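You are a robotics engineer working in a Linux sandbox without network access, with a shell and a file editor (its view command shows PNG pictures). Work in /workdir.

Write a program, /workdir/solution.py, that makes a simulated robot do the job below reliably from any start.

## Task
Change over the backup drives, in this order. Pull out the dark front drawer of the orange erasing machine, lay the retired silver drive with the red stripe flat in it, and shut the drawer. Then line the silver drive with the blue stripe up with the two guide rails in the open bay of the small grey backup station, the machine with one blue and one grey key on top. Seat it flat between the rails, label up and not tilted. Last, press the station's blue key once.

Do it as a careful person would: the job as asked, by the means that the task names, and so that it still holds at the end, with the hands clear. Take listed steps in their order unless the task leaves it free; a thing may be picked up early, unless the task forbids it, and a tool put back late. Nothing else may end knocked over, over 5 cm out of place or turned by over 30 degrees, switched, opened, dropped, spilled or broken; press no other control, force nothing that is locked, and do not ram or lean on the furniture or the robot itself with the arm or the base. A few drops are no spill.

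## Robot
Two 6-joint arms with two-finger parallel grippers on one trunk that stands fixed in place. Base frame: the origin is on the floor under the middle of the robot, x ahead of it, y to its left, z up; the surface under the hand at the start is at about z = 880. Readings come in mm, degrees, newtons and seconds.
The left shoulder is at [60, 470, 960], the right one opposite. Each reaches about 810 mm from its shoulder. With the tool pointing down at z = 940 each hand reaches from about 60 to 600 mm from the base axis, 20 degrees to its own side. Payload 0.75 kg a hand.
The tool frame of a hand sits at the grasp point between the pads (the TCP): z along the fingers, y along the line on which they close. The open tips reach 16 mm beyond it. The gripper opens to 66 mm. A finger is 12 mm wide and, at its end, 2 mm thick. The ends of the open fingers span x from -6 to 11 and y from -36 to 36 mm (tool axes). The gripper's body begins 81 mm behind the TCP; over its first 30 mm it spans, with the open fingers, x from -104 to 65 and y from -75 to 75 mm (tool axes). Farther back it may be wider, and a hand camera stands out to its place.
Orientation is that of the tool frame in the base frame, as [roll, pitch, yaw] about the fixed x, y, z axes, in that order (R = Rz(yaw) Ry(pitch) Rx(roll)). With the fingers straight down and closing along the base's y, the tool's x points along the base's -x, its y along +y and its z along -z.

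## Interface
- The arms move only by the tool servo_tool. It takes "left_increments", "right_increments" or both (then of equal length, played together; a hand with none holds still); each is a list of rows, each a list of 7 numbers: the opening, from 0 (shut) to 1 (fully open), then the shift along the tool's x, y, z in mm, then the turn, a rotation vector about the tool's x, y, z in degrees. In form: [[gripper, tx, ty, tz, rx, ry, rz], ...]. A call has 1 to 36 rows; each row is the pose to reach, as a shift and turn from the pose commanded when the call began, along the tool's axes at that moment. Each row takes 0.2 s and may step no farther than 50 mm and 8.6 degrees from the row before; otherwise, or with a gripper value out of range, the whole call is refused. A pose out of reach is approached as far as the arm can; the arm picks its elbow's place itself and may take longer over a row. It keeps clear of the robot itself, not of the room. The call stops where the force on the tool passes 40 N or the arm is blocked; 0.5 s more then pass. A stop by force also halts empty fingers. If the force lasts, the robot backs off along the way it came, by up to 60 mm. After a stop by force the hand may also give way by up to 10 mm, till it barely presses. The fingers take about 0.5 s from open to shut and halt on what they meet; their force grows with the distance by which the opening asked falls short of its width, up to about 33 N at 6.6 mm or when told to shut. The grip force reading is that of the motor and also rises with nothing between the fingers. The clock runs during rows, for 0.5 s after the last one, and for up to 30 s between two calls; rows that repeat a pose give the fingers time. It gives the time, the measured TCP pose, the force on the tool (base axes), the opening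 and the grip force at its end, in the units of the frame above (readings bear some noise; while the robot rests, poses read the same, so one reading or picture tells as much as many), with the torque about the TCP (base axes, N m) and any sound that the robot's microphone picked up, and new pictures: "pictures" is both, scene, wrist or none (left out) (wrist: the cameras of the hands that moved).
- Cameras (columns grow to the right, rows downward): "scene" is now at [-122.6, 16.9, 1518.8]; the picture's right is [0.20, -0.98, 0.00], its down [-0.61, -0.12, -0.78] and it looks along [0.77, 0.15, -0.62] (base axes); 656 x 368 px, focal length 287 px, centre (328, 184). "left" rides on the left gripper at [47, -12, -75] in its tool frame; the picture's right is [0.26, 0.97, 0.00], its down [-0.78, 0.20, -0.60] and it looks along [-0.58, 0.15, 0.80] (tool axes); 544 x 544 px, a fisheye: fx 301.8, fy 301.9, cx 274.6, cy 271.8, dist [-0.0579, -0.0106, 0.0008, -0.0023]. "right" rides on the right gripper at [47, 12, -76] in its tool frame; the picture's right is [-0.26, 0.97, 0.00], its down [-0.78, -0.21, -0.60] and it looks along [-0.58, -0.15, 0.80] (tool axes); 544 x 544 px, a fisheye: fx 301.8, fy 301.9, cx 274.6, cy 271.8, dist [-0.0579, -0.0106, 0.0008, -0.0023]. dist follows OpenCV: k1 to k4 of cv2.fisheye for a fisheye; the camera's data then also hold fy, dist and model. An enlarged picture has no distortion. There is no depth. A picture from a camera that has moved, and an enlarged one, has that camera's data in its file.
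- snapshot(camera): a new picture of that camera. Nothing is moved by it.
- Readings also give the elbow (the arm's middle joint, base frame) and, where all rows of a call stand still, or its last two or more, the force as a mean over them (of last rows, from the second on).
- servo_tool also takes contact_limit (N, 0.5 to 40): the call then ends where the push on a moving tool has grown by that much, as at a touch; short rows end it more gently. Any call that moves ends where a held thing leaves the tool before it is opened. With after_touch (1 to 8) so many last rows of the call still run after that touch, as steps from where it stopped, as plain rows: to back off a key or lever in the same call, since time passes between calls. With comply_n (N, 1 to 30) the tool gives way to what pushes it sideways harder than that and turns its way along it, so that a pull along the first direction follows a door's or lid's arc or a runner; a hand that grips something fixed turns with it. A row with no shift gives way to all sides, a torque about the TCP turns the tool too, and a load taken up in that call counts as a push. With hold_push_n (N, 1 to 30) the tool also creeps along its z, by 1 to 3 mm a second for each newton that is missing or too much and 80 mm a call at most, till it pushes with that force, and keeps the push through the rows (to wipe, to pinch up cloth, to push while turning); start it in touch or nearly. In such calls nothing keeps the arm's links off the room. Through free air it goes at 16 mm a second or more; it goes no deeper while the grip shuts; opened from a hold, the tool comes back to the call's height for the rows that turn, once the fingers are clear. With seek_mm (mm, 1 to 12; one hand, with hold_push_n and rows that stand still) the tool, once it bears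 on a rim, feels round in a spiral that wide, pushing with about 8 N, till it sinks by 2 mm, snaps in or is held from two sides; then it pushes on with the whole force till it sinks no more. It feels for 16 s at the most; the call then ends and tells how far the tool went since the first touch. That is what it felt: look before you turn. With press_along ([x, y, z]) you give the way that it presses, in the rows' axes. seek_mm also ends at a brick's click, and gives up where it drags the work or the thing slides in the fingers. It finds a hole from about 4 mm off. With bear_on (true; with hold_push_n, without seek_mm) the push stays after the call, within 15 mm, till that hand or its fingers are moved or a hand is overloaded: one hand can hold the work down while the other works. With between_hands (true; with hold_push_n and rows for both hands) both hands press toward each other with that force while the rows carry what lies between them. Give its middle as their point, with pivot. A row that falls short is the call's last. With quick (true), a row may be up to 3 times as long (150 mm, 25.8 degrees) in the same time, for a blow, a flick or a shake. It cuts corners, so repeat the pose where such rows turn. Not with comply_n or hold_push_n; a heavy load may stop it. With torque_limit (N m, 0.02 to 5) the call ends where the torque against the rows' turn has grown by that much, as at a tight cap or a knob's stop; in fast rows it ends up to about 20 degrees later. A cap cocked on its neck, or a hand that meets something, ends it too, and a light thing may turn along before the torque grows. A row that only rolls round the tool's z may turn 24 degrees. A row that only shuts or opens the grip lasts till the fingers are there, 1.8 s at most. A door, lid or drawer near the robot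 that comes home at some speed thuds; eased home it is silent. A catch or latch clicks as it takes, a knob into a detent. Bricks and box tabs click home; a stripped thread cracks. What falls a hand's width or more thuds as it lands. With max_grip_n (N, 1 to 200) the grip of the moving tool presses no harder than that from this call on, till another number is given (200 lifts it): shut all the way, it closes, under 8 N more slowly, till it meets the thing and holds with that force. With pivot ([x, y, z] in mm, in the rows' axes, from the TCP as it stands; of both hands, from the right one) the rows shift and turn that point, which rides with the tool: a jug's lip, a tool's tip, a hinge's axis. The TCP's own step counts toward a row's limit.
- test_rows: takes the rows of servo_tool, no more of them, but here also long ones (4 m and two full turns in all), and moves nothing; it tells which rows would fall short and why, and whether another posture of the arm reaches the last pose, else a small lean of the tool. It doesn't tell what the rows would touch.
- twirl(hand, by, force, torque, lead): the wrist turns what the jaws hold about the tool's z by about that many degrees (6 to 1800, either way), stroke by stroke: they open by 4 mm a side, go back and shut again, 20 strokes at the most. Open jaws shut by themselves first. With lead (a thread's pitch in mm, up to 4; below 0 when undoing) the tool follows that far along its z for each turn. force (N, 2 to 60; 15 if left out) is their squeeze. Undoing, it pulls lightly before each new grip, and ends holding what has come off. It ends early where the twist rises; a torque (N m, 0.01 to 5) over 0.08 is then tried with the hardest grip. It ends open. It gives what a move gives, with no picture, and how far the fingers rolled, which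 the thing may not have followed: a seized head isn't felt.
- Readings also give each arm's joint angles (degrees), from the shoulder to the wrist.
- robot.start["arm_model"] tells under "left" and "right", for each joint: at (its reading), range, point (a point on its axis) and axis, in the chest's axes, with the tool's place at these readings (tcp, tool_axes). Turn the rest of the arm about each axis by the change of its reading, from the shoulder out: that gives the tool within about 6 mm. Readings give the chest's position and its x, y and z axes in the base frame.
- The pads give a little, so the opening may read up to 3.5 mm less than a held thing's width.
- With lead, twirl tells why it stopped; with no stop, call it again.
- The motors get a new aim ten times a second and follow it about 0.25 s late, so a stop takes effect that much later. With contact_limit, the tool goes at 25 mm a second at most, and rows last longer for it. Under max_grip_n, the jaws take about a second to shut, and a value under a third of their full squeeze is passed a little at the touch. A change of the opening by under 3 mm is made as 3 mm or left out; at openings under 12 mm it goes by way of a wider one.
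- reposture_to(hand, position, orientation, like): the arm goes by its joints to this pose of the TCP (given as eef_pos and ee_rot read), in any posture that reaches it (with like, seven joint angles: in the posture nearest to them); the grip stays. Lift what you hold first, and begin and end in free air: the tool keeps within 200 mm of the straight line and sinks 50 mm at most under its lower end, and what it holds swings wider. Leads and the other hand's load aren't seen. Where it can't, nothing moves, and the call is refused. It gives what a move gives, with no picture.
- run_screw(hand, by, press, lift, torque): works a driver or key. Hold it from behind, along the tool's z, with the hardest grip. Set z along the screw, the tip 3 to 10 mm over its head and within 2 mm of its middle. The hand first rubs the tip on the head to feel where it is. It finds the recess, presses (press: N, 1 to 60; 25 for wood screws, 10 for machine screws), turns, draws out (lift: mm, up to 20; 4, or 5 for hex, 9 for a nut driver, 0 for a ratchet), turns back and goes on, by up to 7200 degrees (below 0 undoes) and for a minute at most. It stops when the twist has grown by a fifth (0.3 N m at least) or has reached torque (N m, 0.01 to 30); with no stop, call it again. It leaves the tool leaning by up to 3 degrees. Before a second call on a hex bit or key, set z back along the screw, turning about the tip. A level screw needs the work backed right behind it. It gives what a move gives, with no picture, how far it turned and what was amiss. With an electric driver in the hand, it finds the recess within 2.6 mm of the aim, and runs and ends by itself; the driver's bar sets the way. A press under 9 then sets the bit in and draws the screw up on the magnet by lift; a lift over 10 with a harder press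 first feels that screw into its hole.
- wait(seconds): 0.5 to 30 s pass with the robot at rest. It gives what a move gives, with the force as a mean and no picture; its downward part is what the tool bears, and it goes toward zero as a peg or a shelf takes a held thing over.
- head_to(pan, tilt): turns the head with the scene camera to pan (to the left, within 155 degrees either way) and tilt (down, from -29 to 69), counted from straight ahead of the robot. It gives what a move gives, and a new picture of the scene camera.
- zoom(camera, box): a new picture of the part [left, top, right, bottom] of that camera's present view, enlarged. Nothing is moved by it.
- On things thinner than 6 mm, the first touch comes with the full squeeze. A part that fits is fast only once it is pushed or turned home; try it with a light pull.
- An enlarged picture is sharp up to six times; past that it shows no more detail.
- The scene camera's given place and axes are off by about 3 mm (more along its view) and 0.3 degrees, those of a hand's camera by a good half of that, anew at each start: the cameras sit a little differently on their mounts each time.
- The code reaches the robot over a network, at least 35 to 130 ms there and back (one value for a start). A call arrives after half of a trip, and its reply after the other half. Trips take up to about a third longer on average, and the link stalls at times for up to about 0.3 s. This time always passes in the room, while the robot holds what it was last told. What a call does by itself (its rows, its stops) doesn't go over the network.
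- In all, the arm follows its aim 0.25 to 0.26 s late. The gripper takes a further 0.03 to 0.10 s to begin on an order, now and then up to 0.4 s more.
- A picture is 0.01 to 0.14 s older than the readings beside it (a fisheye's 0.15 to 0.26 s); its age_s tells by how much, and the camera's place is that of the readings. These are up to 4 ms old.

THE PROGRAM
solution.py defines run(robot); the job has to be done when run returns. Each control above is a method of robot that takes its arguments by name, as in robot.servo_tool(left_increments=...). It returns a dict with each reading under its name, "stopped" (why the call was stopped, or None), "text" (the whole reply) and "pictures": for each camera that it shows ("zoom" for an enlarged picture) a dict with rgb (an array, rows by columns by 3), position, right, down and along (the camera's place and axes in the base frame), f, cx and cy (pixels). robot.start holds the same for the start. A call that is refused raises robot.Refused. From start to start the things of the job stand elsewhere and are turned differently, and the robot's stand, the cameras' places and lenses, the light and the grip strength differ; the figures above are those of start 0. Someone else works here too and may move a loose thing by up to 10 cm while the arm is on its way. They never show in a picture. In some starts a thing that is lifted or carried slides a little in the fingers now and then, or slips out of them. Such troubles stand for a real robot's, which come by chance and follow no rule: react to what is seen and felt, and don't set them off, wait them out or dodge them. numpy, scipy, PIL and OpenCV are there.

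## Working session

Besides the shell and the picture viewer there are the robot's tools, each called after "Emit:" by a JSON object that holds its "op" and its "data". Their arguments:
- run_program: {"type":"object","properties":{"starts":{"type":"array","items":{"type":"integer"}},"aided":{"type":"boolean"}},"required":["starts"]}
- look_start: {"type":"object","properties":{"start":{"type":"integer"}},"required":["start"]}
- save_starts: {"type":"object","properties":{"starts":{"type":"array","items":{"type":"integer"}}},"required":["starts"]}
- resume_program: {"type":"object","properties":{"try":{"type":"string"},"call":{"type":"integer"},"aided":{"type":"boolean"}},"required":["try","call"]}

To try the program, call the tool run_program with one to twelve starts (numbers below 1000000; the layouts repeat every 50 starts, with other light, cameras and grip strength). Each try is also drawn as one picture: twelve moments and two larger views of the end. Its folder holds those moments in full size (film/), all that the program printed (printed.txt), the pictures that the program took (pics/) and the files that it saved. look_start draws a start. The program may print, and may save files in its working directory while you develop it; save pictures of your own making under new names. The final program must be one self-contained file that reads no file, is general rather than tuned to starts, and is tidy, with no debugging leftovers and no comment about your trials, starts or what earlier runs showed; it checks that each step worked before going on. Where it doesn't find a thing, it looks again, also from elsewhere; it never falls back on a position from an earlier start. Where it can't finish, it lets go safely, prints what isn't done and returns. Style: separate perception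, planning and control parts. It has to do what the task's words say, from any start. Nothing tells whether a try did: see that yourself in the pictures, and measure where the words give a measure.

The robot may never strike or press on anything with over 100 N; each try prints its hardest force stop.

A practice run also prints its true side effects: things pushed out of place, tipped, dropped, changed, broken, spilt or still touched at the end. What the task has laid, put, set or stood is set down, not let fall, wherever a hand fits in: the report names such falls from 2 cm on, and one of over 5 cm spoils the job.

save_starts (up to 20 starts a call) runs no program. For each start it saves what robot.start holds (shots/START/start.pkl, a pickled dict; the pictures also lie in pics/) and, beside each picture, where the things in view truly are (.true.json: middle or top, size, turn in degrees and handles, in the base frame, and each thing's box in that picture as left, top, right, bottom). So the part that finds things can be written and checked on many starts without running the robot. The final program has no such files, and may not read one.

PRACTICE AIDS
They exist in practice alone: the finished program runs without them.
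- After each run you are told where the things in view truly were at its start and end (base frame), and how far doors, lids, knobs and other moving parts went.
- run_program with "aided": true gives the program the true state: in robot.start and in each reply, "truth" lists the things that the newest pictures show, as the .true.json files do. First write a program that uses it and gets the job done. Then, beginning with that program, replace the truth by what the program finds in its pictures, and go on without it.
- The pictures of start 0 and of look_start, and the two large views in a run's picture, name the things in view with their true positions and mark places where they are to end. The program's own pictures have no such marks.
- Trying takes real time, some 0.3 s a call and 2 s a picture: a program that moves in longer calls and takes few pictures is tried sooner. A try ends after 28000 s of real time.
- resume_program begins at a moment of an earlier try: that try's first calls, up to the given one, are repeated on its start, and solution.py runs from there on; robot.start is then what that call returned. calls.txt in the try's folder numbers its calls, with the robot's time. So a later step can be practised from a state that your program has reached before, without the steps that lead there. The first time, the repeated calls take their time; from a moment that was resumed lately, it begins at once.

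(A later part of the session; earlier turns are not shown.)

```bash
cd /workdir && cat src/d_control.py
```

```text
# ======================================================================================
# Control
# ======================================================================================


class Setback(Exception):
    """A step went wrong; the hands are to be cleared before anything is tried again."""


class Link:
    """Calls the robot and keeps its latest readings."""

    def __init__(self, robot):
        self.robot = robot
        self.readings = robot.start

    def call(self, name, **arguments):
        try:
            reply = getattr(self.robot, name)(**arguments)
        except self.robot.Refused as refusal:
            raise Setback(f"{name} was refused: {refusal}") from refusal
        if "left_eef_pos" in reply:
            self.readings = reply
        return reply


def between(start, end, pace):
    """Rows after start up to end: straight, the fingers swinging the short way while they roll."""
    axis = np.cross(start[:3, 2], end[:3, 2])
    sine = np.linalg.norm(axis)
    swing = axis / max(sine, 1e-9) * np.degrees(np.arctan2(sine, start[:3, 2] @ end[:3, 2]))
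    roll = turn_vector((turn(swing) @ start[:3, :3]).T @ end[:3, :3])
    shift = end[:3, 3] - start[:3, 3]
    angle = np.hypot(np.linalg.norm(swing), np.linalg.norm(roll))
    count = int(np.ceil(max(np.linalg.norm(shift) / pace, angle / min(7.0, pace / 2.5), 1)))
    return [frame(start[:3, 3] + share * shift, turn(share * swing) @ start[:3, :3] @ turn(share * roll))
            for share in np.arange(1, count + 1) / count]


class Arm:
    """One arm, moved in true poses.

    The motors' readings miss the true pose by offsets in the joints, which are estimated from
    what the hand camera sees, and the soft joints trail the command, which settle makes up for.
    """

    OFFSET_DOUBT = np.array([1.2, 0.8, 1.1, 3.0, 2.5, 3.0])
    POSTURE_DOUBT = np.array([3.0, 3.0, 3.0, 0.8, 0.8, 0.8])
    PUSH_LIMIT = 27.0

    def __init__(self, link, side):
        self.link, self.side = link, side
        self.model = link.robot.start["arm_model"][side]
        self.command = self.read_pose()
        self.opening = min(self.gap() / FULL_GAP, 1.0)
        self.forget_offsets()

    def forget_offsets(self):
        self.offsets, self.leftover = np.zeros(6), np.zeros(6)
        self.doubt = np.diag(self.OFFSET_DOUBT ** 2)

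    def reading(self, name):
        return self.link.readings[f"{self.side}_{name}"]

    def gap(self):
        return self.reading("finger_gap")

    def twist(self):
        """How far the wrist's last joint is turned about the tool's z."""
        return self.reading("joint angles")[-1] * np.dot(self.model["axis"][-1], self.model["tool_axes"][2])

    def read_pose(self):
        rotation = Rotation.from_euler("xyz", self.reading("ee_rot"), degrees=True).as_matrix()
        return frame(self.reading("eef_pos"), rotation)

    def jacobian(self):
        """The hand's shift and turn for a degree in each joint that moves."""
        link = frame(self.link.readings["chest position"], np.transpose(self.link.readings["chest axes"]))
        joints = (self.model[key] for key in ("at", "range", "point", "axis"))
        columns = []
        for angle, at, (low, high), point, axis in zip(self.reading("joint angles"), *joints):
            if low < high:
                lever = self.reading("eef_pos") - place(link, point)
                columns.append(np.r_[np.radians(np.cross(link[:3, :3] @ axis, lever)), link[:3, :3] @ axis])
            link = link @ frame(point, turn(np.multiply(axis, angle - at))) @ frame(np.negative(point))
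        return np.transpose(columns)

    def error(self):
        return self.jacobian() @ self.offsets + self.leftover

    def pose(self):
        return displaced(self.read_pose(), self.error())

    def play(self, commands, opening=None, pace=30.0, rest=0, **options):
        """Send commands as rows. opening is one value for all of them, or one for each."""
        openings = np.broadcast_to(self.opening if opening is None else opening, len(commands))
        rows = []
        for start, end, value in zip([self.command, *commands], commands, openings):
            rows += [(pose, float(value)) for pose in between(start, end, pace)]
        rows += rows[-1:] * rest
        for first in range(0, len(rows), 36):
            batch = rows[first:first + 36]
            steps = [(inverse(self.command) @ pose, value) for pose, value in batch]
            increments = [[value, *step[:3, 3].tolist(), *turn_vector(step[:3, :3]).tolist()] for step, value in steps]
            reply = self.link.call("servo_tool", **{f"{self.side}_increments": increments}, **options)
            self.command, self.opening = batch[-1]
            if reply["stopped"] or "out of reach" in reply["text"]:
                self.command = self.read_pose()
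                raise Setback(f"the {self.side} arm fell short: {reply['stopped'] or 'out of reach'}")
        return reply

    def go(self, *poses, **options):
        """Move through free air."""
        error = self.error()
        return self.play([displaced(pose, -error) for pose in poses], **options)

    def follow(self, *poses, start=None, pace=12.0, **options):
        """Move on while keeping the command's lead over start, by default the present pose."""
        lead = difference(self.command, self.pose() if start is None else start)
        return self.play([displaced(pose, lead) for pose in poses], pace=pace, **options)

    def settle(self, pose, tolerance=1.5, tries=7):
        """Go to a pose and correct the command until the hand is there."""
        for _ in range(tries):
            miss = difference(pose, self.pose())
            if np.linalg.norm(miss * (1, 1, 1, 1.5, 1.5, 1.5)) < tolerance:
                return
            if np.linalg.norm(difference(self.command, self.read_pose())[:3]) > 45:
                raise Setback(f"the {self.side} hand is held up")
            self.follow(pose)

    def sight(self, parts, thing):
        """Correct the offsets by a thing whose pose is known; returns whether it was seen."""
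        picture = self.play([self.command], rest=1, pictures="wrist")["pictures"][self.side]
        hand, jacobian = self.read_pose(), self.jacobian()
        expected = jacobian @ self.offsets
        covariance = jacobian @ self.doubt @ jacobian.T + np.diag(self.POSTURE_DOUBT ** 2)
        guess = hand @ inverse(displaced(hand, expected)) @ thing
        fit = match(View(picture, hand, self.gap()), parts, guess, covariance, frame(hand[:3, 3]))
        error = difference(thing @ inverse(fit.pose) @ hand, hand)
        surprise = np.linalg.solve(covariance, error - expected)
        if fit.quality < 0.55 or fit.seen < 0.25 or surprise @ (error - expected) > 30:
            return False
        self.offsets = self.offsets + self.doubt @ jacobian.T @ surprise
        self.doubt = self.doubt - self.doubt @ jacobian.T @ np.linalg.solve(covariance, jacobian @ self.doubt)
        self.doubt = self.doubt + 0.2 ** 2 * np.eye(6)
        self.leftover = error - jacobian @ self.offsets
        return True

    def approach(self, look, parts, thing, name):
        """Go to a look pose and get the hand's true pose from the thing there."""
        for pose in (look, shifted(look, (-15, 0, 15))):
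            self.go(*unwound(self.side, self.command, pose), opening=1.0)
            if self.sight(parts, thing):
                return
            self.forget_offsets()
        raise Setback(f"the {self.side} camera doesn't see the {name} where it was")

    def hover(self, contact, opening):
        """Come down to just above a contact pose."""
        for height in (30, 16, 8):
            self.follow(shifted(contact, (0, 0, height)), opening=opening, pace=20.0)
        for _ in range(3):
            miss = difference(contact, self.pose())
            if np.linalg.norm(miss[:2]) < 2:
                break
            self.follow(shifted(contact, (0, 0, min(8, -miss[2]))))

    def slide(self, path, force):
        """Press down with a steady force, move as path does from its first pose, and lift off."""
        push = {"hold_push_n": force, "press_along": (-self.command[2, :3]).tolist()}
        self.play([self.command], rest=11, bear_on=True, **push)
        self.follow(*path, start=path[0], pace=10.0, **push)
        self.command = shifted(self.command, (0, 0, self.read_pose()[2, 3] - self.command[2, 3] - force))
        self.follow(shifted(self.pose(), (0, 0, 75)), pace=25.0)

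    def pushes_hard(self, direction):
        return -np.dot(self.reading("wrist_force"), direction) > self.PUSH_LIMIT

    def push_home(self, stop, direction):
        """Ease on along direction until the hand stands still near the pose stop."""
        places = []
        while len(places) < 20 and not self.pushes_hard(direction):
            self.play([shifted(self.command, 3 * direction)], pace=1.5)
            places.append(difference(self.pose(), stop)[:3] @ direction)
            if len(places) > 2 and places[-1] > -6 and places[-1] - places[-3] < 2.5:
                return

    def press(self, contact):
        """Ease down on a key, steering while still above it; returns whether it clicked."""
        for _ in range(30):
            x, y, z = difference(contact, self.pose())[:3]
            if z > -6 and self.pushes_hard((0, 0, -1)):
                break
            steer = 0.5 if z < -3 else 0.0
            reply = self.play([shifted(self.command, (steer * x, steer * y, -3))], pace=2.0)
            if "click" in str(reply.get("heard")):
                return True
        return False

    def holds_drive(self):
        return self.opening == 0 and 4 < self.gap() < 14

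    def open_slowly(self):
        self.play([self.command] * 12, opening=np.linspace(self.gap() / FULL_GAP + 0.08, 1, 12), rest=1)

    def park(self):
        """Go to the park pose, and make it the command again after whatever stop there was."""
        pose = park_pose(self.side)
        self.play(unwound(self.side, self.command, pose), opening=1.0, pace=40.0)
        rotation = Rotation.from_matrix(pose[:3, :3]).as_euler("xyz", degrees=True)
        self.link.call("reposture_to", hand=self.side, position=pose[:3, 3].tolist(),
                       orientation=rotation.tolist(), like=list(self.reading("joint angles")))

    def withdraw(self):
        """Let go, take the wrist off its stop, back out along the fingers, rise, and park."""
        if self.opening == 0 and self.gap() > 4:
            self.play([self.command], opening=1.0, rest=2)
        if abs(self.twist()) > 160:
            self.play([self.command @ level(0, 0, 0, -0.6 * self.twist())])
        (x, y, z), park = self.pose()[:3, 3], park_pose(self.side)
        if z < park[2, 3] - 70:
            out = self.pose() @ frame((0, 0, -45))
            self.go(shifted(out, (0, 0, 12)), shifted(out, (0, 0, 70)), pace=20.0)
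        else:
            self.play([frame((min(x, park[0, 3]), y, park[2, 3]), self.command[:3, :3])], pace=40.0)
        self.park()


class Job:
    """The steps of the changeover; each is checked with the scene camera and tried again."""

    def __init__(self, robot):
        self.link = Link(robot)
        self.eyes = Eyes(self.link)
        self.arms = {side: Arm(self.link, side) for side in SHOULDERS}
        self.key_clicked = False
        self.idle_display = None

    @property
    def site(self):
        return self.eyes.site

    def clear_hands(self):
        for arm in self.arms.values():
            if np.linalg.norm(difference(arm.command, park_pose(arm.side))) > 1:
                arm.withdraw()
        return True

    def attempt(self, step, moves):
        """Repeat a step until it says that its part is done."""
        setbacks = 0
        for _ in range(moves):
            try:
                if self.clear_hands() and step():
                    return True
            except Setback as setback:
                print(f"Setback: {setback}")
                setbacks += 1
                if setbacks == 7:
                    break
        return False

    def find(self, colour):
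        """A drive, if need be from the other head poses, or else one that lies label down."""
        drive = self.eyes.drive(colour, DRIVES[colour])
        for _ in Eyes.HEAD_POSES:
            if drive is None and self.eyes.survey():
                drive = self.eyes.drive(colour, DRIVES[colour])
        return drive or self.eyes.drive(colour, UNDERSIDE)

    def touch(self, touch, drive):
        if touch is None:
            raise Setback(f"no hand can get at the {drive.colour} drive")
        arm = self.arms[touch.side]
        look = look_pose(touch.path[0][:3, :3], drive.pose)
        arm.approach(look, drive.parts, drive.pose, f"{drive.colour} drive")
        arm.hover(touch.path[0], touch.opening)
        arm.slide(touch.path, 5.0)
        arm.park()

    def pick_up(self, arm, drive):
        """Take a drive by its overhanging end; returns its pose in the hand, nose away from it."""
        look, way_in, in_hand = plan_grasp(self.site, arm.side, drive.pose)
        arm.approach(look, drive.parts, drive.pose, f"{drive.colour} drive")
        for pose in way_in:
            arm.settle(pose, 3.0, 3)
        arm.settle(way_in[-1], 2.0, 3)
        arm.play([arm.command] * 10, opening=np.linspace(0.9, 0, 10), rest=3)
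        if not arm.holds_drive():
            raise Setback(f"the fingers missed the {drive.colour} drive")
        return in_hand

    def set_down(self, arm, source):
        """Set a held drive down over the desk's edge and take the lower finger from under it."""
        inward, sideways = self.site.desk[:3, :2].T
        spot = displaced(source, np.r_[2 * inward, 11 * sideways])
        arm.settle(shifted(spot, (0, 0, 42)), 2.0)
        arm.follow(shifted(spot, (0, 0, 16)), pace=4.0)
        arm.open_slowly()
        arm.settle(shifted(spot, (0, 0, -1)), 3.0, 4)
        arm.follow(shifted(arm.pose(), -45 * inward))

    def carry(self, arm, drive, deliver):
        """Pick a drive up and deliver it; if that fails with the drive in hand, put it back."""
        in_hand = self.pick_up(arm, drive)
        source = arm.pose()
        try:
            deliver(arm, drive, in_hand)
        except Setback:
            if arm.holds_drive():
                clear = shifted(arm.pose() @ frame((0, 0, -20)), (0, 0, 60))
                arm.go(clear, frame((*source[:2, 3], clear[2, 3]), source[:3, :3]), pace=20.0)
                self.set_down(arm, source)
            raise

    def turn_over(self, arm, *_):
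        way, end = plan_turn_over(arm.pose(), arm.twist())
        arm.follow(*way, pace=17.0)
        self.set_down(arm, end)
        arm.go(*(shifted(pose, -55 * self.site.desk[:3, 0]) for pose in reversed(way)))

    def lift(self, arm, drive, in_hand):
        """Bring a drive that was picked up over the desk; returns its measured pose in the hand."""
        up, *inward = plan_lift(self.site, arm.pose(), in_hand)
        arm.follow(up)
        arm.follow(*inward)
        reverse = abs(wrap(yaw_of(drive.pose) - yaw_of(self.site.desk))) > 90
        return self.measure_grip(arm, drive.colour, in_hand, reverse)

    def measure_grip(self, arm, colour, in_hand, reverse=False):
        if not arm.holds_drive():
            raise Setback(f"the {colour} drive slipped out")
        hand, flip = arm.pose(), level(0, 0, 0, 180 * reverse)
        drive = self.eyes.held_drive(DRIVES[colour], hand @ in_hand @ flip, hand)
        return in_hand if drive is None else inverse(hand) @ drive @ flip

    def pull_drawer(self):
        arm, site, travel = self.arms["right"], self.site, self.site.travel
        arm.approach(knob_hand(site, travel + 63, 28), ERASER, site.eraser, "eraser")
        arm.settle(knob_hand(site, travel + 33, 2), 3.0, 3)
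        arm.settle(knob_hand(site, travel), 2.0, 3)
        arm.play([arm.command], opening=0.0, rest=3)
        if arm.gap() < 6:
            raise Setback("the fingers missed the knob")
        arm.follow(knob_hand(site, DRAWER_TRAVEL - 4), start=knob_hand(site, travel), pace=10.0)
        arm.push_home(knob_hand(site, DRAWER_TRAVEL), -site.eraser[:3, 0])

    def push_drawer(self):
        arm, site, travel = self.arms["right"], self.site, self.site.travel
        arm.go(panel_hand(site, travel + 50, 40), opening=1.0)
        arm.settle(panel_hand(site, travel + 12), 3.0, 4)
        for out in np.linspace(travel, 0, int(travel / 40) + 2)[1:]:
            arm.follow(panel_hand(site, out + 12), pace=8.0)
        arm.push_home(panel_hand(site, 0), site.eraser[:3, 0])

    def lay_in_tray(self, arm, drive, in_hand):
        eraser, in_hand = self.site.eraser, self.lift(arm, drive, in_hand)
        lane = place(inverse(eraser) @ arm.pose() @ in_hand, (0, 0, 0))[1]

        def hand(x, y, z, pitch):
            return nose_at(eraser, x, y, z, pitch) @ inverse(in_hand)

        arm.settle(hand(-115, lane, 88, GRASP_DIP), 10.0, 3)
        arm.follow(hand(-70, lane / 2, 84, 26), hand(-34, 0, 76, 40))
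        arm.settle(hand(-30, 0, TRAY_FLOOR + 14, 40), 3.0, 4)
        arm.settle(hand(-10, 0, TRAY_FLOOR + 4, 40), 2.5, 3)
        arm.follow(hand(-8, 0, TRAY_FLOOR, 40))
        if not arm.holds_drive():
            raise Setback("the red drive slipped out")
        poses, openings = plan_tray_release(self.site, arm.side, arm.pose(), -6)
        arm.follow(*poses, opening=openings)
        arm.follow(poses[-1])
        arm.follow(shifted(poses[-1], -6 * eraser[:3, 0] + (0, 0, 2)), pace=3.0)
        arm.follow(arm.pose() @ frame((0, 0, -40)), pace=5.0)

    def stow_red(self):
        """One move toward the red drive lying in the open drawer; returns whether it does."""
        travel = self.eyes.drawer()
        is_shut, is_open = travel < 20, travel > DRAWER_TRAVEL - 8
        drive = self.find("red")
        if drive is None:
            (self.pull_drawer if is_shut else self.push_drawer)()
            raise Setback("the red drive is not in sight, so the drawer was moved in case it hides it")
        if lies_in_tray(self.site, drive.pose):
            return True
        if is_over_tray(self.site, drive.pose) and not is_open:
            self.pull_drawer()
        elif not lies_on_desk(drive.pose):
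            self.touch(plan_levelling(self.site, drive.pose), drive)
        elif not is_ready(self.site, drive):
            if is_shut:
                self.touch(plan_staging(self.site, drive), drive)
            else:
                self.push_drawer()
        elif drive.parts is UNDERSIDE:
            self.carry(self.arms["right"], drive, self.turn_over)
        elif not is_open:
            self.pull_drawer()
        else:
            self.carry(self.arms["right"], drive, self.lay_in_tray)
        return False

    def shut_drawer(self):
        if self.eyes.drawer() < 2:
            return True
        self.push_drawer()
        return False

    def lay_in_bay(self, arm, drive, in_hand):
        station, in_hand = self.site.station, self.lift(arm, drive, in_hand)

        def hand(x, z):
            return nose_at(station, x, 0, z, GRASP_DIP) @ inverse(in_hand)

        arm.settle(hand(-125, 26), 6.0, 3)
        for height, tolerance in ((22, 4.0), (12, 1.5), (8, 1.0)):
            tip = place(inverse(station) @ hand(0, 0), (0, 0, FINGERTIP))[0]
            nose = max(DECK_FRONT + 2 - tip, -16)
            arm.settle(hand(nose, height), tolerance, 6)
            in_hand = self.measure_grip(arm, "blue", in_hand)
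        arm.settle(hand(nose, 6), 1.0, 4)
        arm.settle(hand(nose, 2.5), 1.5, 3)
        arm.follow(hand(nose, -0.5), pace=3.0)
        arm.open_slowly()
        arm.follow(shifted(arm.pose(), -45 * station[:3, 0]))

    def seat_blue(self):
        """One move toward the blue drive being seated in the bay; returns whether it is."""
        drive = self.find("blue")
        if drive is None:
            raise Setback("the blue drive is not in sight")
        if is_on_deck(self.site, drive.pose):
            if is_seated(self.site, drive.pose):
                return True
            self.touch(plan_seating(self.site, drive.pose), drive)
        elif not lies_on_desk(drive.pose):
            self.touch(plan_levelling(self.site, drive.pose), drive)
        elif not is_ready(self.site, drive):
            self.touch(plan_staging(self.site, drive), drive)
        elif drive.parts is UNDERSIDE:
            self.carry(self.arms["left"], drive, self.turn_over)
        else:
            self.carry(self.arms["left"], drive, self.lay_in_bay)
        return False

    def press_key(self):
        """Press the blue key, unless it has clicked or the station has started already."""
        arm, station = self.arms["left"], self.site.station
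        view = self.eyes.view_of_station(station)
        if self.idle_display is None:
            self.idle_display = display_pattern(view, station)
        elif lamp_is_lit(view, station) or display_pattern(view, station) @ self.idle_display < 0.6:
            return True
        if self.key_clicked:
            raise Setback("the blue key has clicked, but the station shows no sign of it")
        look, contact = plan_key(self.site)
        arm.approach(look, CONSOLE, station, "station")
        arm.follow(shifted(contact, (0, 0, 34)), opening=0.0, pace=20.0)
        arm.settle(shifted(contact, (0, 0, 22)), 2.5, 3)
        self.key_clicked = arm.press(contact)
        if self.key_clicked:
            arm.play([shifted(arm.command, (0, 0, -4))])
        arm.go(shifted(contact, (0, 0, 55)), pace=15.0)
        return False

    def run(self):
        steps = [
            ("find the desk and the two machines", self.eyes.survey, 6),
            ("lay the red drive in the eraser's drawer", self.stow_red, 30),
            ("shut the drawer", self.shut_drawer, 5),
            ("seat the blue drive in the bay", self.seat_blue, 30),
            ("press the blue key", self.press_key, 4),
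        ]
        for k, (_, step, tries) in enumerate(steps):
            if not self.attempt(step, tries):
                self.attempt(self.clear_hands, 3)
                print("Not done: " + "; ".join(name for name, _, _ in steps[k:]) + ".")
                return
        print("Done.")


def run(robot):
    Job(robot).run()
```

```bash
cd /workdir && cat src/b_perception.py
```

```text
# ======================================================================================
# Perception
# ======================================================================================

LIGHT, WARMTH = 0, 1
CHANNELS = np.array([[0.3, 0.59, 0.11], [0.6, 0.0, -0.6]], np.float32)
FIXED = 1e-3

# A part of a thing: a box (or flat patch) that is higher (+1) or lower (-1) than its
# surroundings in one colour channel.
Part = namedtuple("Part", "x y z channel sign")
Edges = namedtuple("Edges", "points directions channels")
Match = namedtuple("Match", "pose quality seen")
Drive = namedtuple("Drive", "colour parts pose clutter")
Site = namedtuple("Site", "desk eraser station travel", defaults=[0.0])  # travel: of the drawer

DRIVE_FACE = Part((-49.75, 49.75), (-34.75, 34.75), (0, 0), LIGHT, 1)
STRIPE = ((-44.2, -32.0), (-29.4, 29.4), (0, 0))
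DRIVES = {"red": (DRIVE_FACE, Part(*STRIPE, WARMTH, 1)), "blue": (DRIVE_FACE, Part(*STRIPE, WARMTH, -1))}
UNDERSIDE = (Part((-49.6, 49.6), (-34.7, 34.7), (-9, 0), LIGHT, -1),)
CONSOLE = (
    Part((54.2, 54.2), (-35.4, 35.4), (15.1, 35.7), LIGHT, 1),  # display
    Part((77.5, 99.4), (10.6, 45.5), (45.4, 49.6), WARMTH, -1),  # blue key
    Part((77.5, 99.4), (-45.5, -10.6), (45.4, 49.6), LIGHT, 1),  # grey key
)
STATION = CONSOLE + (
    Part((-70.2, 30), (37, 44.8), (0, 5.1), LIGHT, -1),  # rails
    Part((-70.2, 30), (-44.8, -37), (0, 5.1), LIGHT, -1),
    Part((53, 54), (-18.3, 18.3), (1.5, 4.4), WARMTH, 1),  # connector
)
ERASER = (
    Part((0, 0), (-124, 124), (6.1, 166.4), WARMTH, 1),  # front face
    Part((-1.3, -1.3), (14.1, 84.7), (123.8, 146), LIGHT, 1),  # display and its frame
    Part((-1, -1), (11.5, 87.5), (121.1, 148.6), WARMTH, -1),
    Part((-4.7, 0), (-89.4, -50.5), (123.4, 146.2), WARMTH, -1),  # erase key
    Part((-1, 0), (69.8, 119.2), (49.4, 66.1), WARMTH, -1),  # power switch
)
PANEL = (Part((PANEL_FRONT, PANEL_FRONT), (-62.3, 62.3), (32.1, 80.3), WARMTH, -1),)


class View:
    """A picture with its camera. For a hand camera, also give the hand's pose and finger gap."""

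    def __init__(self, picture, hand=None, gap=0.0):
        self.rgb = np.asarray(picture["rgb"], np.float32)
        self.eye = np.asarray(picture["position"], float)
        self.axes = np.array([picture[key] for key in ("right", "down", "along")], float)
        self.focal = np.array([picture["f"], picture.get("fy", picture["f"])])
        self.centre = np.array([picture["cx"], picture["cy"]]) - 0.5
        self.size = np.array(self.rgb.shape[1::-1])
        self.fisheye = picture["dist"] if picture.get("model") == "fisheye" else None
        self.usable = np.pad(np.ones(self.size[::-1] - 4, np.uint8), 2)
        self._slopes = {}
        if hand is not None:
            self._mask_rim_and_fingers(hand, gap)

    def _mask_rim_and_fingers(self, hand, gap):
        rows, columns = np.indices(self.usable.shape)
        self.usable[np.hypot(columns - self.centre[0], rows - self.centre[1]) > 0.95 * self.focal[0]] = 0
        back = np.linspace(0, 100, 20)
        for side, flank in product((-1, 1), (-6, 3, 11)):
            inner = [(flank, side * (gap / 2 - 3), FINGERTIP + 3 - b) for b in back]
            outer = [(flank, side * (gap / 2 + 4 + 0.8 * b), FINGERTIP + 3 - b) for b in back[::-1]]
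            cv2.fillPoly(self.usable, [self.project(place(hand, inner + outer)).astype(np.int32)], 0)

    def project(self, points):
        rays = (np.asarray(points, float) - self.eye) @ self.axes.T
        if self.fisheye is None:
            scale = 1 / np.maximum(rays[..., 2], 1e-6)
        else:
            radius = np.hypot(rays[..., 0], rays[..., 1]) + 1e-9
            angle = np.minimum(np.arctan2(radius, rays[..., 2]), 1.4)
            scale = angle * np.polyval([*self.fisheye[::-1], 1], angle ** 2) / radius
        return self.centre + self.focal * rays[..., :2] * scale[..., None]

    def cells(self, pixels):
        """Row and column indices of the nearest pixels."""
        nearest = np.clip(np.rint(pixels), 0, self.size - 1).astype(int)
        return nearest[..., 1], nearest[..., 0]

    def colours(self, points):
        """RGB at the given places; zero outside the picture."""
        pixels = np.moveaxis(self.project(points)[..., ::-1], -1, 0)
        return np.stack([map_coordinates(self.rgb[..., c], pixels, order=1) for c in range(3)], -1)

    def slopes(self, blur):
        """Gradients as [channel, row, column, direction], scaled to read as a step's height."""
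        if blur not in self._slopes:
            smooth = cv2.GaussianBlur(self.rgb @ CHANNELS.T, (0, 0), blur)
            gradient = np.stack(np.gradient(smooth, axis=(1, 0)), -1) * 2.5 * np.hypot(blur, 1)
            self._slopes[blur] = np.moveaxis(gradient, 2, 0) * self.usable[..., None]
        return self._slopes[blur]


def silhouette(parts, eye, spacing):
    """Points on the parts' outlines as seen from eye, directed with the high side on one hand."""
    points, directions, channels = [], [], []
    for part in parts:
        bounds = np.array(part[:3], float)
        for (a, b), ends in product(combinations(range(3), 2), product((0, 1), repeat=2)):
            facing = [(eye[k] > bounds[k, end]) == bool(end) for k, end in zip((a, b), ends)]
            c = 3 - a - b
            count = min(int(np.ceil(np.ptp(bounds[c]) / spacing)), int(100 / spacing))
            if facing[0] == facing[1] or count == 0:
                continue
            line = np.empty((count, 3))
            line[:, a], line[:, b] = bounds[a, ends[0]], bounds[b, ends[1]]
            line[:, c] = bounds[c, 0] + np.ptp(bounds[c]) * (np.arange(count) + 0.5) / count
            inward = np.cross(np.eye(3)[c], line[0] - eye) @ (bounds.mean(1) - line[0])
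            points.append(line)
            directions.append(np.tile(np.eye(3)[c] * np.sign(inward) * part.sign, (count, 1)))
            channels += [part.channel] * count
    return Edges(np.vstack(points), np.vstack(directions), np.array(channels))


def project_edges(view, edges, poses):
    """Pixels and uphill normals of the edge points, for one pose or a stack of poses."""
    rotations = np.swapaxes(poses[..., :3, :3], -1, -2)
    points = edges.points @ rotations + poses[..., None, :3, 3]
    pixels = view.project(points)
    along = view.project(points + edges.directions @ rotations) - pixels
    along /= np.linalg.norm(along, axis=-1, keepdims=True) + 1e-9
    return pixels, along[..., ::-1] * (1, -1)


def rank(view, parts, poses, blur):
    """How well the picture's gradients agree with the parts at each of many poses."""
    edges = silhouette(parts, place(inverse(poses[0]), view.eye), 10.0)
    scores = []
    for batch in np.array_split(poses, len(poses) // 1000 + 1):
        pixels, normals = project_edges(view, edges, batch)
        slope = view.slopes(blur)[(edges.channels, *view.cells(pixels))]
        across = (slope * normals).sum(-1)
        scores.append(np.mean(across * np.abs(across) / ((slope ** 2).sum(-1) + 15.0 ** 2), -1))
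    return np.concatenate(scores)


def trace_edges(view, edges, pose, reach):
    """For each edge point: is it in view, was an edge found along its normal, and how far off."""
    pixels, normals = project_edges(view, edges, pose)
    steps = np.arange(-reach, reach + 0.1, 0.5)
    probes = pixels[:, None] + steps[:, None] * normals[:, None]
    index = [np.broadcast_to(edges.channels[:, None], probes.shape[:2]), probes[..., 1], probes[..., 0]]
    slope = np.stack([map_coordinates(view.slopes(0.8)[..., k], index, order=1) for k in (0, 1)], -1)
    across = (slope * normals[:, None]).sum(-1)
    across[across < 0.8 * np.linalg.norm(slope, axis=-1)] *= 0.2
    peak = np.clip(across.argmax(1), 1, len(steps) - 2)
    before, top, after = (across[np.arange(len(peak)), peak + k] for k in (-1, 0, 1))
    fine = np.clip(0.5 * (before - after) / np.minimum(before - 2 * top + after, -1e-6), -1, 1)
    visible = view.usable[view.cells(pixels)] > 0
    return visible, visible & (top > 7), steps[peak] + 0.5 * fine


def polish(view, parts, poses, state, stiffness):
    """Robust least squares on the traced edges, from one state of the pose function poses."""
    for reach in (8, 6, 4, 3, 2, 2):
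        pose = poses(state)[0]
        edges = silhouette(parts, place(inverse(pose), view.eye), 2.5)
        visible, found, offsets = trace_edges(view, edges, pose, reach)
        pixels, normals = project_edges(view, edges, pose)
        nudged, _ = project_edges(view, edges, poses(state + 0.01 * np.eye(6)))
        jacobian = ((nudged - pixels) * normals).sum(-1).T / 0.01
        change = np.zeros(6)
        for scale in reach * np.array([1, 0.7, 0.5, 0.5]):
            misses = offsets - jacobian @ change
            weighted = jacobian.T * (found * 0.5 / (1 + (misses / scale) ** 2) ** 2)
            change = np.linalg.solve(weighted @ jacobian + stiffness, weighted @ offsets - stiffness @ state)
        state = state + change
    hits = np.sum(found & (np.abs(offsets - jacobian @ change) < 1.0))
    return Match(poses(state)[0], hits / max(visible.sum(), 1), hits / len(visible))


def match(view, parts, guess, spread, axes=None):
    """Fit the parts' outlines to the picture: a narrowing random search, then least squares.

    spread is the guess's uncertainty in the frame axes (by default the guess itself): three
    shifts and three turns, as standard deviations or as a covariance matrix. The result's
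    quality is the share of the outline in view that was found; seen is the share of all of it.
    """
    axes = guess if axes is None else axes
    covariance = np.diag(np.square(spread)) if np.ndim(spread) == 1 else spread
    stiffness, root = np.linalg.inv(covariance), np.linalg.cholesky(covariance)

    def poses(states):
        return axes @ motions(states) @ inverse(axes) @ guess

    random = np.random.default_rng(0)
    states, starts = np.zeros((1, 6)), []
    for scatter, count, blur in ((1.3, 8000, 4), (0.35, 3000, 4), (0.15, 2000, 2.5)):
        parents = states[random.integers(len(states), size=count)]
        states = np.vstack([states, parents + scatter * random.normal(size=(count, 6)) @ root.T])
        scores = rank(view, parts, poses(states), blur) - 0.003 * (states @ stiffness * states).sum(1)
        states = states[np.argsort(-scores)[:40]]
        starts.extend(states[:3])
    return max((polish(view, parts, poses, state, stiffness) for state in starts), key=lambda fit: fit.seen)


def raster(origin, xs, ys, height):
    """Points of a level grid in the frame origin, as [x index, y index, coordinate]."""
    points = place(origin, [(x, y, 0) for x in xs for y in ys])
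    points[:, 2] = height
    return points.reshape(len(xs), len(ys), 3)


def find_desk(view):
    """The desk frame, from the border between the wooden rim and the blue inlay."""
    xs, ys = np.arange(100.0, 480.0), np.arange(-240.0, 301.0, 10.0)
    warmth = view.colours(raster(np.eye(4), xs, ys, DESK_Z)) @ CHANNELS[WARMTH]
    warmth = cv2.GaussianBlur(warmth, (1, 0), 0, sigmaY=1.5)
    border = []
    for column in warmth.T:
        rim = 8 + np.argmax([column[k - 4] - column[k + 4:k + 40].max() for k in range(8, len(xs) - 40)])
        border.append(xs[rim - 8] + 0.5 + np.diff(column[rim - 8:rim + 14]).argmin())
    slope, offset = siegelslopes(border, ys)
    agree = np.abs(border - slope * ys - offset) < 3
    if agree.mean() < 0.6:
        return None
    slope, offset = np.polyfit(ys[agree], np.array(border)[agree], 1)
    return level(offset - RIM_WIDTH, 0, DESK_Z, -np.degrees(np.arctan(slope)))


def spot_machine(view, parts, desk, height):
    """Rough pose of a machine that stands on the desk and faces its front."""
    spots = raster(desk, np.arange(150, 500, 6), np.arange(-480, 500, 6), height).reshape(-1, 3)
    poses = np.array([level(*spot, yaw_of(desk)) for spot in spots])
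    poses = poses[np.argsort(-rank(view, parts, poses, 2.5))[:300]]
    poses = np.vstack([poses @ level(0, 0, 0, yaw) for yaw in range(-15, 16, 5)])
    return poses[rank(view, parts, poses, 1.5).argmax()]


def desk_tones(view, desk, height):
    """A grid over the desk, and the tones there: 0 is the desk's own, 1 is white."""
    cells = raster(desk, np.arange(-30, 460, 4), np.arange(-480, 600, 4), height)
    whiteness = view.colours(cells).min(-1)
    dark, white = np.percentile(whiteness[whiteness > 0], (50, 99))
    return cells, (whiteness > 0) * (whiteness - dark) / (white - dark)


def spot_drive(view, parts, desk, lean):
    """Rough pose of a drive on the desk or a little above it, its far end lowered by lean."""
    cells, tones = desk_tones(view, desk, DRIVE_Z + 15)
    if parts is UNDERSIDE:
        alike = (tones < -0.1) & (place(inverse(desk), cells)[..., 0] < FREE_DEPTH)
    else:
        alike = tones > (0.25 if lean else 0.4)
    middles = cells[cv2.blur(alike.astype(np.float32), (8, 8)) > 0.6]
    if len(middles) == 0:
        return None
    poses = np.repeat([frame(middle) for middle in middles[::len(middles) // 1500 + 1]], 36, axis=0)
    poses[:, :3, :3] = turn((0, lean, 0)) @ turn([(0, 0, 10 * (k % 36)) for k in range(len(poses))])
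    poses = poses[np.argsort(-rank(view, parts, poses, 2.5))[:1500]]
    return next((pose for pose in poses if has_its_colours(view, parts, pose)), None)


def has_its_colours(view, parts, pose):
    """Whether a drive's stripe has its colour against the silver, or its underside is black."""
    if parts is UNDERSIDE:
        rim = np.array([(x, y, 0) for x, y in product((-50, 0, 50), (-35, 0, 35)) if x or y])
        inner, outer = (view.colours(place(pose, scale * rim)) @ CHANNELS[LIGHT] for scale in (0.6, 1.5))
        return inner.max() < 0.75 * np.median(outer)
    stripe, silver = view.colours(place(pose, [[(x, y, 0) for y in range(-20, 21, 10)] for x in (-38, 22)]))
    is_silver = np.median(silver.min(-1)) > 1.1 * np.median(stripe.min(-1))
    return is_silver and parts[1].sign * np.median((stripe - silver) @ CHANNELS[WARMTH]) > 20


def along_sight(view, pose, height):
    """The pose laid level and moved along the camera's line of sight to the given height."""
    sight = pose[:3, 3] - view.eye
    return level(*(view.eye + sight * (height - view.eye[2]) / sight[2]), yaw_of(pose))


def fit_level(view, parts, guess, shift=5.0, yaw=3.0):
    """Fit a thing that is known to be level at the height of guess."""
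    return match(view, parts, guess, (shift, shift, FIXED, FIXED, FIXED, yaw))


def fit_free(view, parts, guess, shift=4.0, tilt=5.0):
    """Fit a thing whose distance from the camera and tilt are not known."""
    sight = guess[:3, 3] - view.eye
    yaw, dip = np.degrees([np.arctan2(sight[1], sight[0]), np.arctan2(-sight[2], np.hypot(*sight[:2]))])
    return match(view, parts, guess, (shift, shift, 25, tilt, tilt, tilt), frame(guess[:3, 3], aim(yaw, dip)))


def find_clutter(view, desk, drive):
    """Places on the desk where a pale thing other than this drive lies."""
    cells, tones = desk_tones(view, desk, DRIVE_Z)
    points = cells[cv2.morphologyEx((tones > 0.35).astype(np.uint8), cv2.MORPH_OPEN, np.ones((2, 2))) > 0]
    own = np.all(np.abs(place(inverse(drive), points)[:, :2]) < (58, 43), axis=1)
    return points[~own & (place(inverse(desk), points)[:, 0] > RIM_WIDTH)]


def drawer_gap(view, eraser):
    """How far the drawer's front stands out from shut, or None if it is nowhere near shut."""
    fit = match(view, PANEL, eraser @ frame((-4, 0, 0)), (5, FIXED, FIXED, FIXED, FIXED, FIXED))
    gap = -(inverse(eraser) @ fit.pose)[0, 3]
    return gap if fit.quality > 0.2 and gap > -4 else None


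def knob_travel(view, eraser):
    """How far out the drawer is, from where its shiny knob stands out from its surroundings."""
    travels = np.arange(0.0, DRAWER_TRAVEL + 5)
    angles = np.radians(np.arange(35, 326, 10))  # leaves out the stem
    arc = np.c_[0 * angles, np.sin(angles), np.cos(angles)]
    knobs = np.array(KNOB) + (4 - travels[:, None, None]) * (1, 0, 0)
    disc, ring = (view.colours(place(eraser, knobs + np.vstack([r * arc for r in radii]))).min(-1)
                  for radii in ((3, 6, 9), (19, 22, 25)))
    return travels[np.argmax(disc.mean(1) / np.percentile(ring, 96, axis=1))]


def display_pattern(view, station):
    """What the station's display shows, as a unit vector for comparing."""
    points = [(54.2, y, z) for y in range(-32, 33) for z in range(17, 35)]
    light = view.colours(place(station, points)) @ CHANNELS[LIGHT]
    return (light - light.mean()) / np.linalg.norm(light - light.mean())


def lamp_is_lit(view, station):
    points = [np.add(BUSY_LAMP, (0, y, z)) for y, z in product(range(-5, 6), repeat=2)]
    return np.sum(view.colours(place(station, points)).max(-1) > 225) > 15


class Eyes:
    """Looks through the scene camera and tells where the things of the job are."""

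    HEAD_POSES = ((5, 50), (20, 46), (-12, 54))

    def __init__(self, link):
        self.link = link
        self.wide = None
        self.site = None
        self.setback = 0.0  # error of the camera's given place along its view
        self.looks = 0

    def turn_head(self):
        """Look from the next head pose."""
        pan, tilt = self.HEAD_POSES[self.looks % len(self.HEAD_POSES)]
        self.looks += 1
        self.wide = View(self.link.call("head_to", pan=pan, tilt=tilt)["pictures"]["scene"])

    def close_up(self, origin, xs, ys, zs=(0,)):
        """An enlarged picture of a box given in the frame origin."""
        pixels = self.wide.project(place(origin, list(product(xs, ys, zs))))
        half = self.wide.size / 2 * np.clip(np.max(np.ptp(pixels, axis=0) / self.wide.size), 1 / 6, 1)
        middle = np.clip((pixels.min(0) + pixels.max(0)) / 2, half, self.wide.size - half)
        box = np.round([middle - half, middle + half], 1).ravel().tolist()
        view = View(self.link.call("zoom", camera="scene", box=box)["pictures"]["zoom"])
        view.eye = view.eye + self.setback * self.wide.axes[2]
        return view

    def overview(self, desk):
        return self.close_up(desk, (0, 470), (-300, 420), (0, 60))

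    def view_of_station(self, station):
        return self.close_up(station, (-125, 100), (-70, 70), (0, 50))

    def view_of_eraser(self, eraser):
        return self.close_up(eraser, (-190, 0), (-130, 130), (0, 150))

    def survey(self):
        """Find the desk's edge and both machines; returns whether all were found."""
        self.turn_head()
        desk = find_desk(self.wide)
        if desk is None:
            return False
        overview = self.overview(desk)
        station = spot_machine(overview, STATION, desk, DECK_Z)
        eraser = spot_machine(overview, ERASER, desk, DESK_Z)
        views = self.view_of_station(station), self.view_of_eraser(eraser)
        things = list(zip(views, (STATION, ERASER), (station, eraser)))
        fits = [fit_free(*thing) for thing in things]
        if min(fit.quality for fit in fits) < 0.55:
            return False
        rise = np.mean([pose[2, 3] - fit.pose[2, 3] for fit, pose in zip(fits, (station, eraser))])
        correction = rise / self.wide.axes[2, 2]
        self.setback += correction
        for view in (overview, *views):
            view.eye = view.eye + correction * self.wide.axes[2]
        station, eraser = (fit_level(*thing).pose for thing in things)
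        desk = find_desk(overview)
        if desk is None:
            return False
        self.site = Site(desk, eraser, station, knob_travel(views[1], eraser))
        return True

    def drawer(self):
        """How far the drawer is pulled out; the site keeps it."""
        view = self.view_of_eraser(self.site.eraser)
        travel = knob_travel(view, self.site.eraser)
        gap = drawer_gap(view, self.site.eraser) if travel < 20 else None
        self.site = self.site._replace(travel=travel if gap is None else gap)
        return self.site.travel

    def fit_drive(self, parts, guess):
        """The pose of a drive near guess, exactly level if it lies flat; None if there is none."""
        view = self.close_up(guess, (-70, 70), (-70, 70))
        fit = fit_free(view, parts, guess)
        for _ in range(3):
            if fit.quality < 0.7:
                fit = max(fit, fit_free(view, parts, fit.pose, 7, 14), key=lambda other: other.quality)
        if fit.quality < 0.6 or not has_its_colours(view, parts, fit.pose):
            return None
        if parts is UNDERSIDE and (fit.pose[2, 3] > DRIVE_Z + 9 or tilt_of(fit.pose) > 10):
            return None
        height = min((DRIVE_Z, DECK_Z + DRIVE_HEIGHT), key=lambda z: abs(z - fit.pose[2, 3]))
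        flat = fit_level(view, parts, along_sight(view, fit.pose, height), 2, 1)
        nearly_flat = tilt_of(fit.pose) < 2 and abs(fit.pose[2, 3] - height) < 7
        return flat.pose if nearly_flat or flat.quality > 0.8 * fit.quality else fit.pose

    def drive(self, colour, parts):
        """A drive that shows the given parts, wherever it lies or leans; None if not found."""
        overview = self.overview(self.site.desk)
        for lean in (0,) if parts is UNDERSIDE else (0, 27, -27):
            guess = spot_drive(overview, parts, self.site.desk, lean)
            pose = None if guess is None else self.fit_drive(parts, guess)
            if pose is not None:
                return Drive(colour, parts, pose, find_clutter(overview, self.site.desk, pose))
        return None

    def held_drive(self, parts, guess, hand):
        """The pose of a drive between the fingers, or None if it can't be made out."""
        view = self.close_up(guess, (-60, 60), (-60, 60))
        fit = match(view, parts, guess, (6, 3, 6, 1.5, 6, 1.5), hand)
        return fit.pose if fit.quality > 0.35 else None
```

```bash
cd /workdir && python - <<'E'
import ast,re,collections
src=open('solution.py').read()
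t=ast.parse(src)
defs=[]
for n in ast.walk(t):
    if isinstance(n,(ast.FunctionDef,ast.ClassDef)): defs.append(n.name)
for n in t.body:
    if isinstance(n,ast.Assign):
        for x in ast.walk(n.targets[0]):
            if isinstance(x,ast.Name): defs.append(x.id)
    if isinstance(n,(ast.Import,ast.ImportFrom)):
        for a in n.names: defs.append(a.asname or a.name)
for d in defs:
    if len(re.findall(r'\b'+d+r'\b',src))<2: print('unused',d)
print(max(len(l) for l in src.splitlines()))
print([l for l in src.splitlines() if re.search(r'truth|open\(|save|pickle|debug|start \d|trial',l)])
E
tail -5 solution.py; cp solution.py final_candidate_1.py
```

```text
unused DRIVE_WIDTH
119
[]
        print("Done.")


def run(robot):
    Job(robot).run()
```

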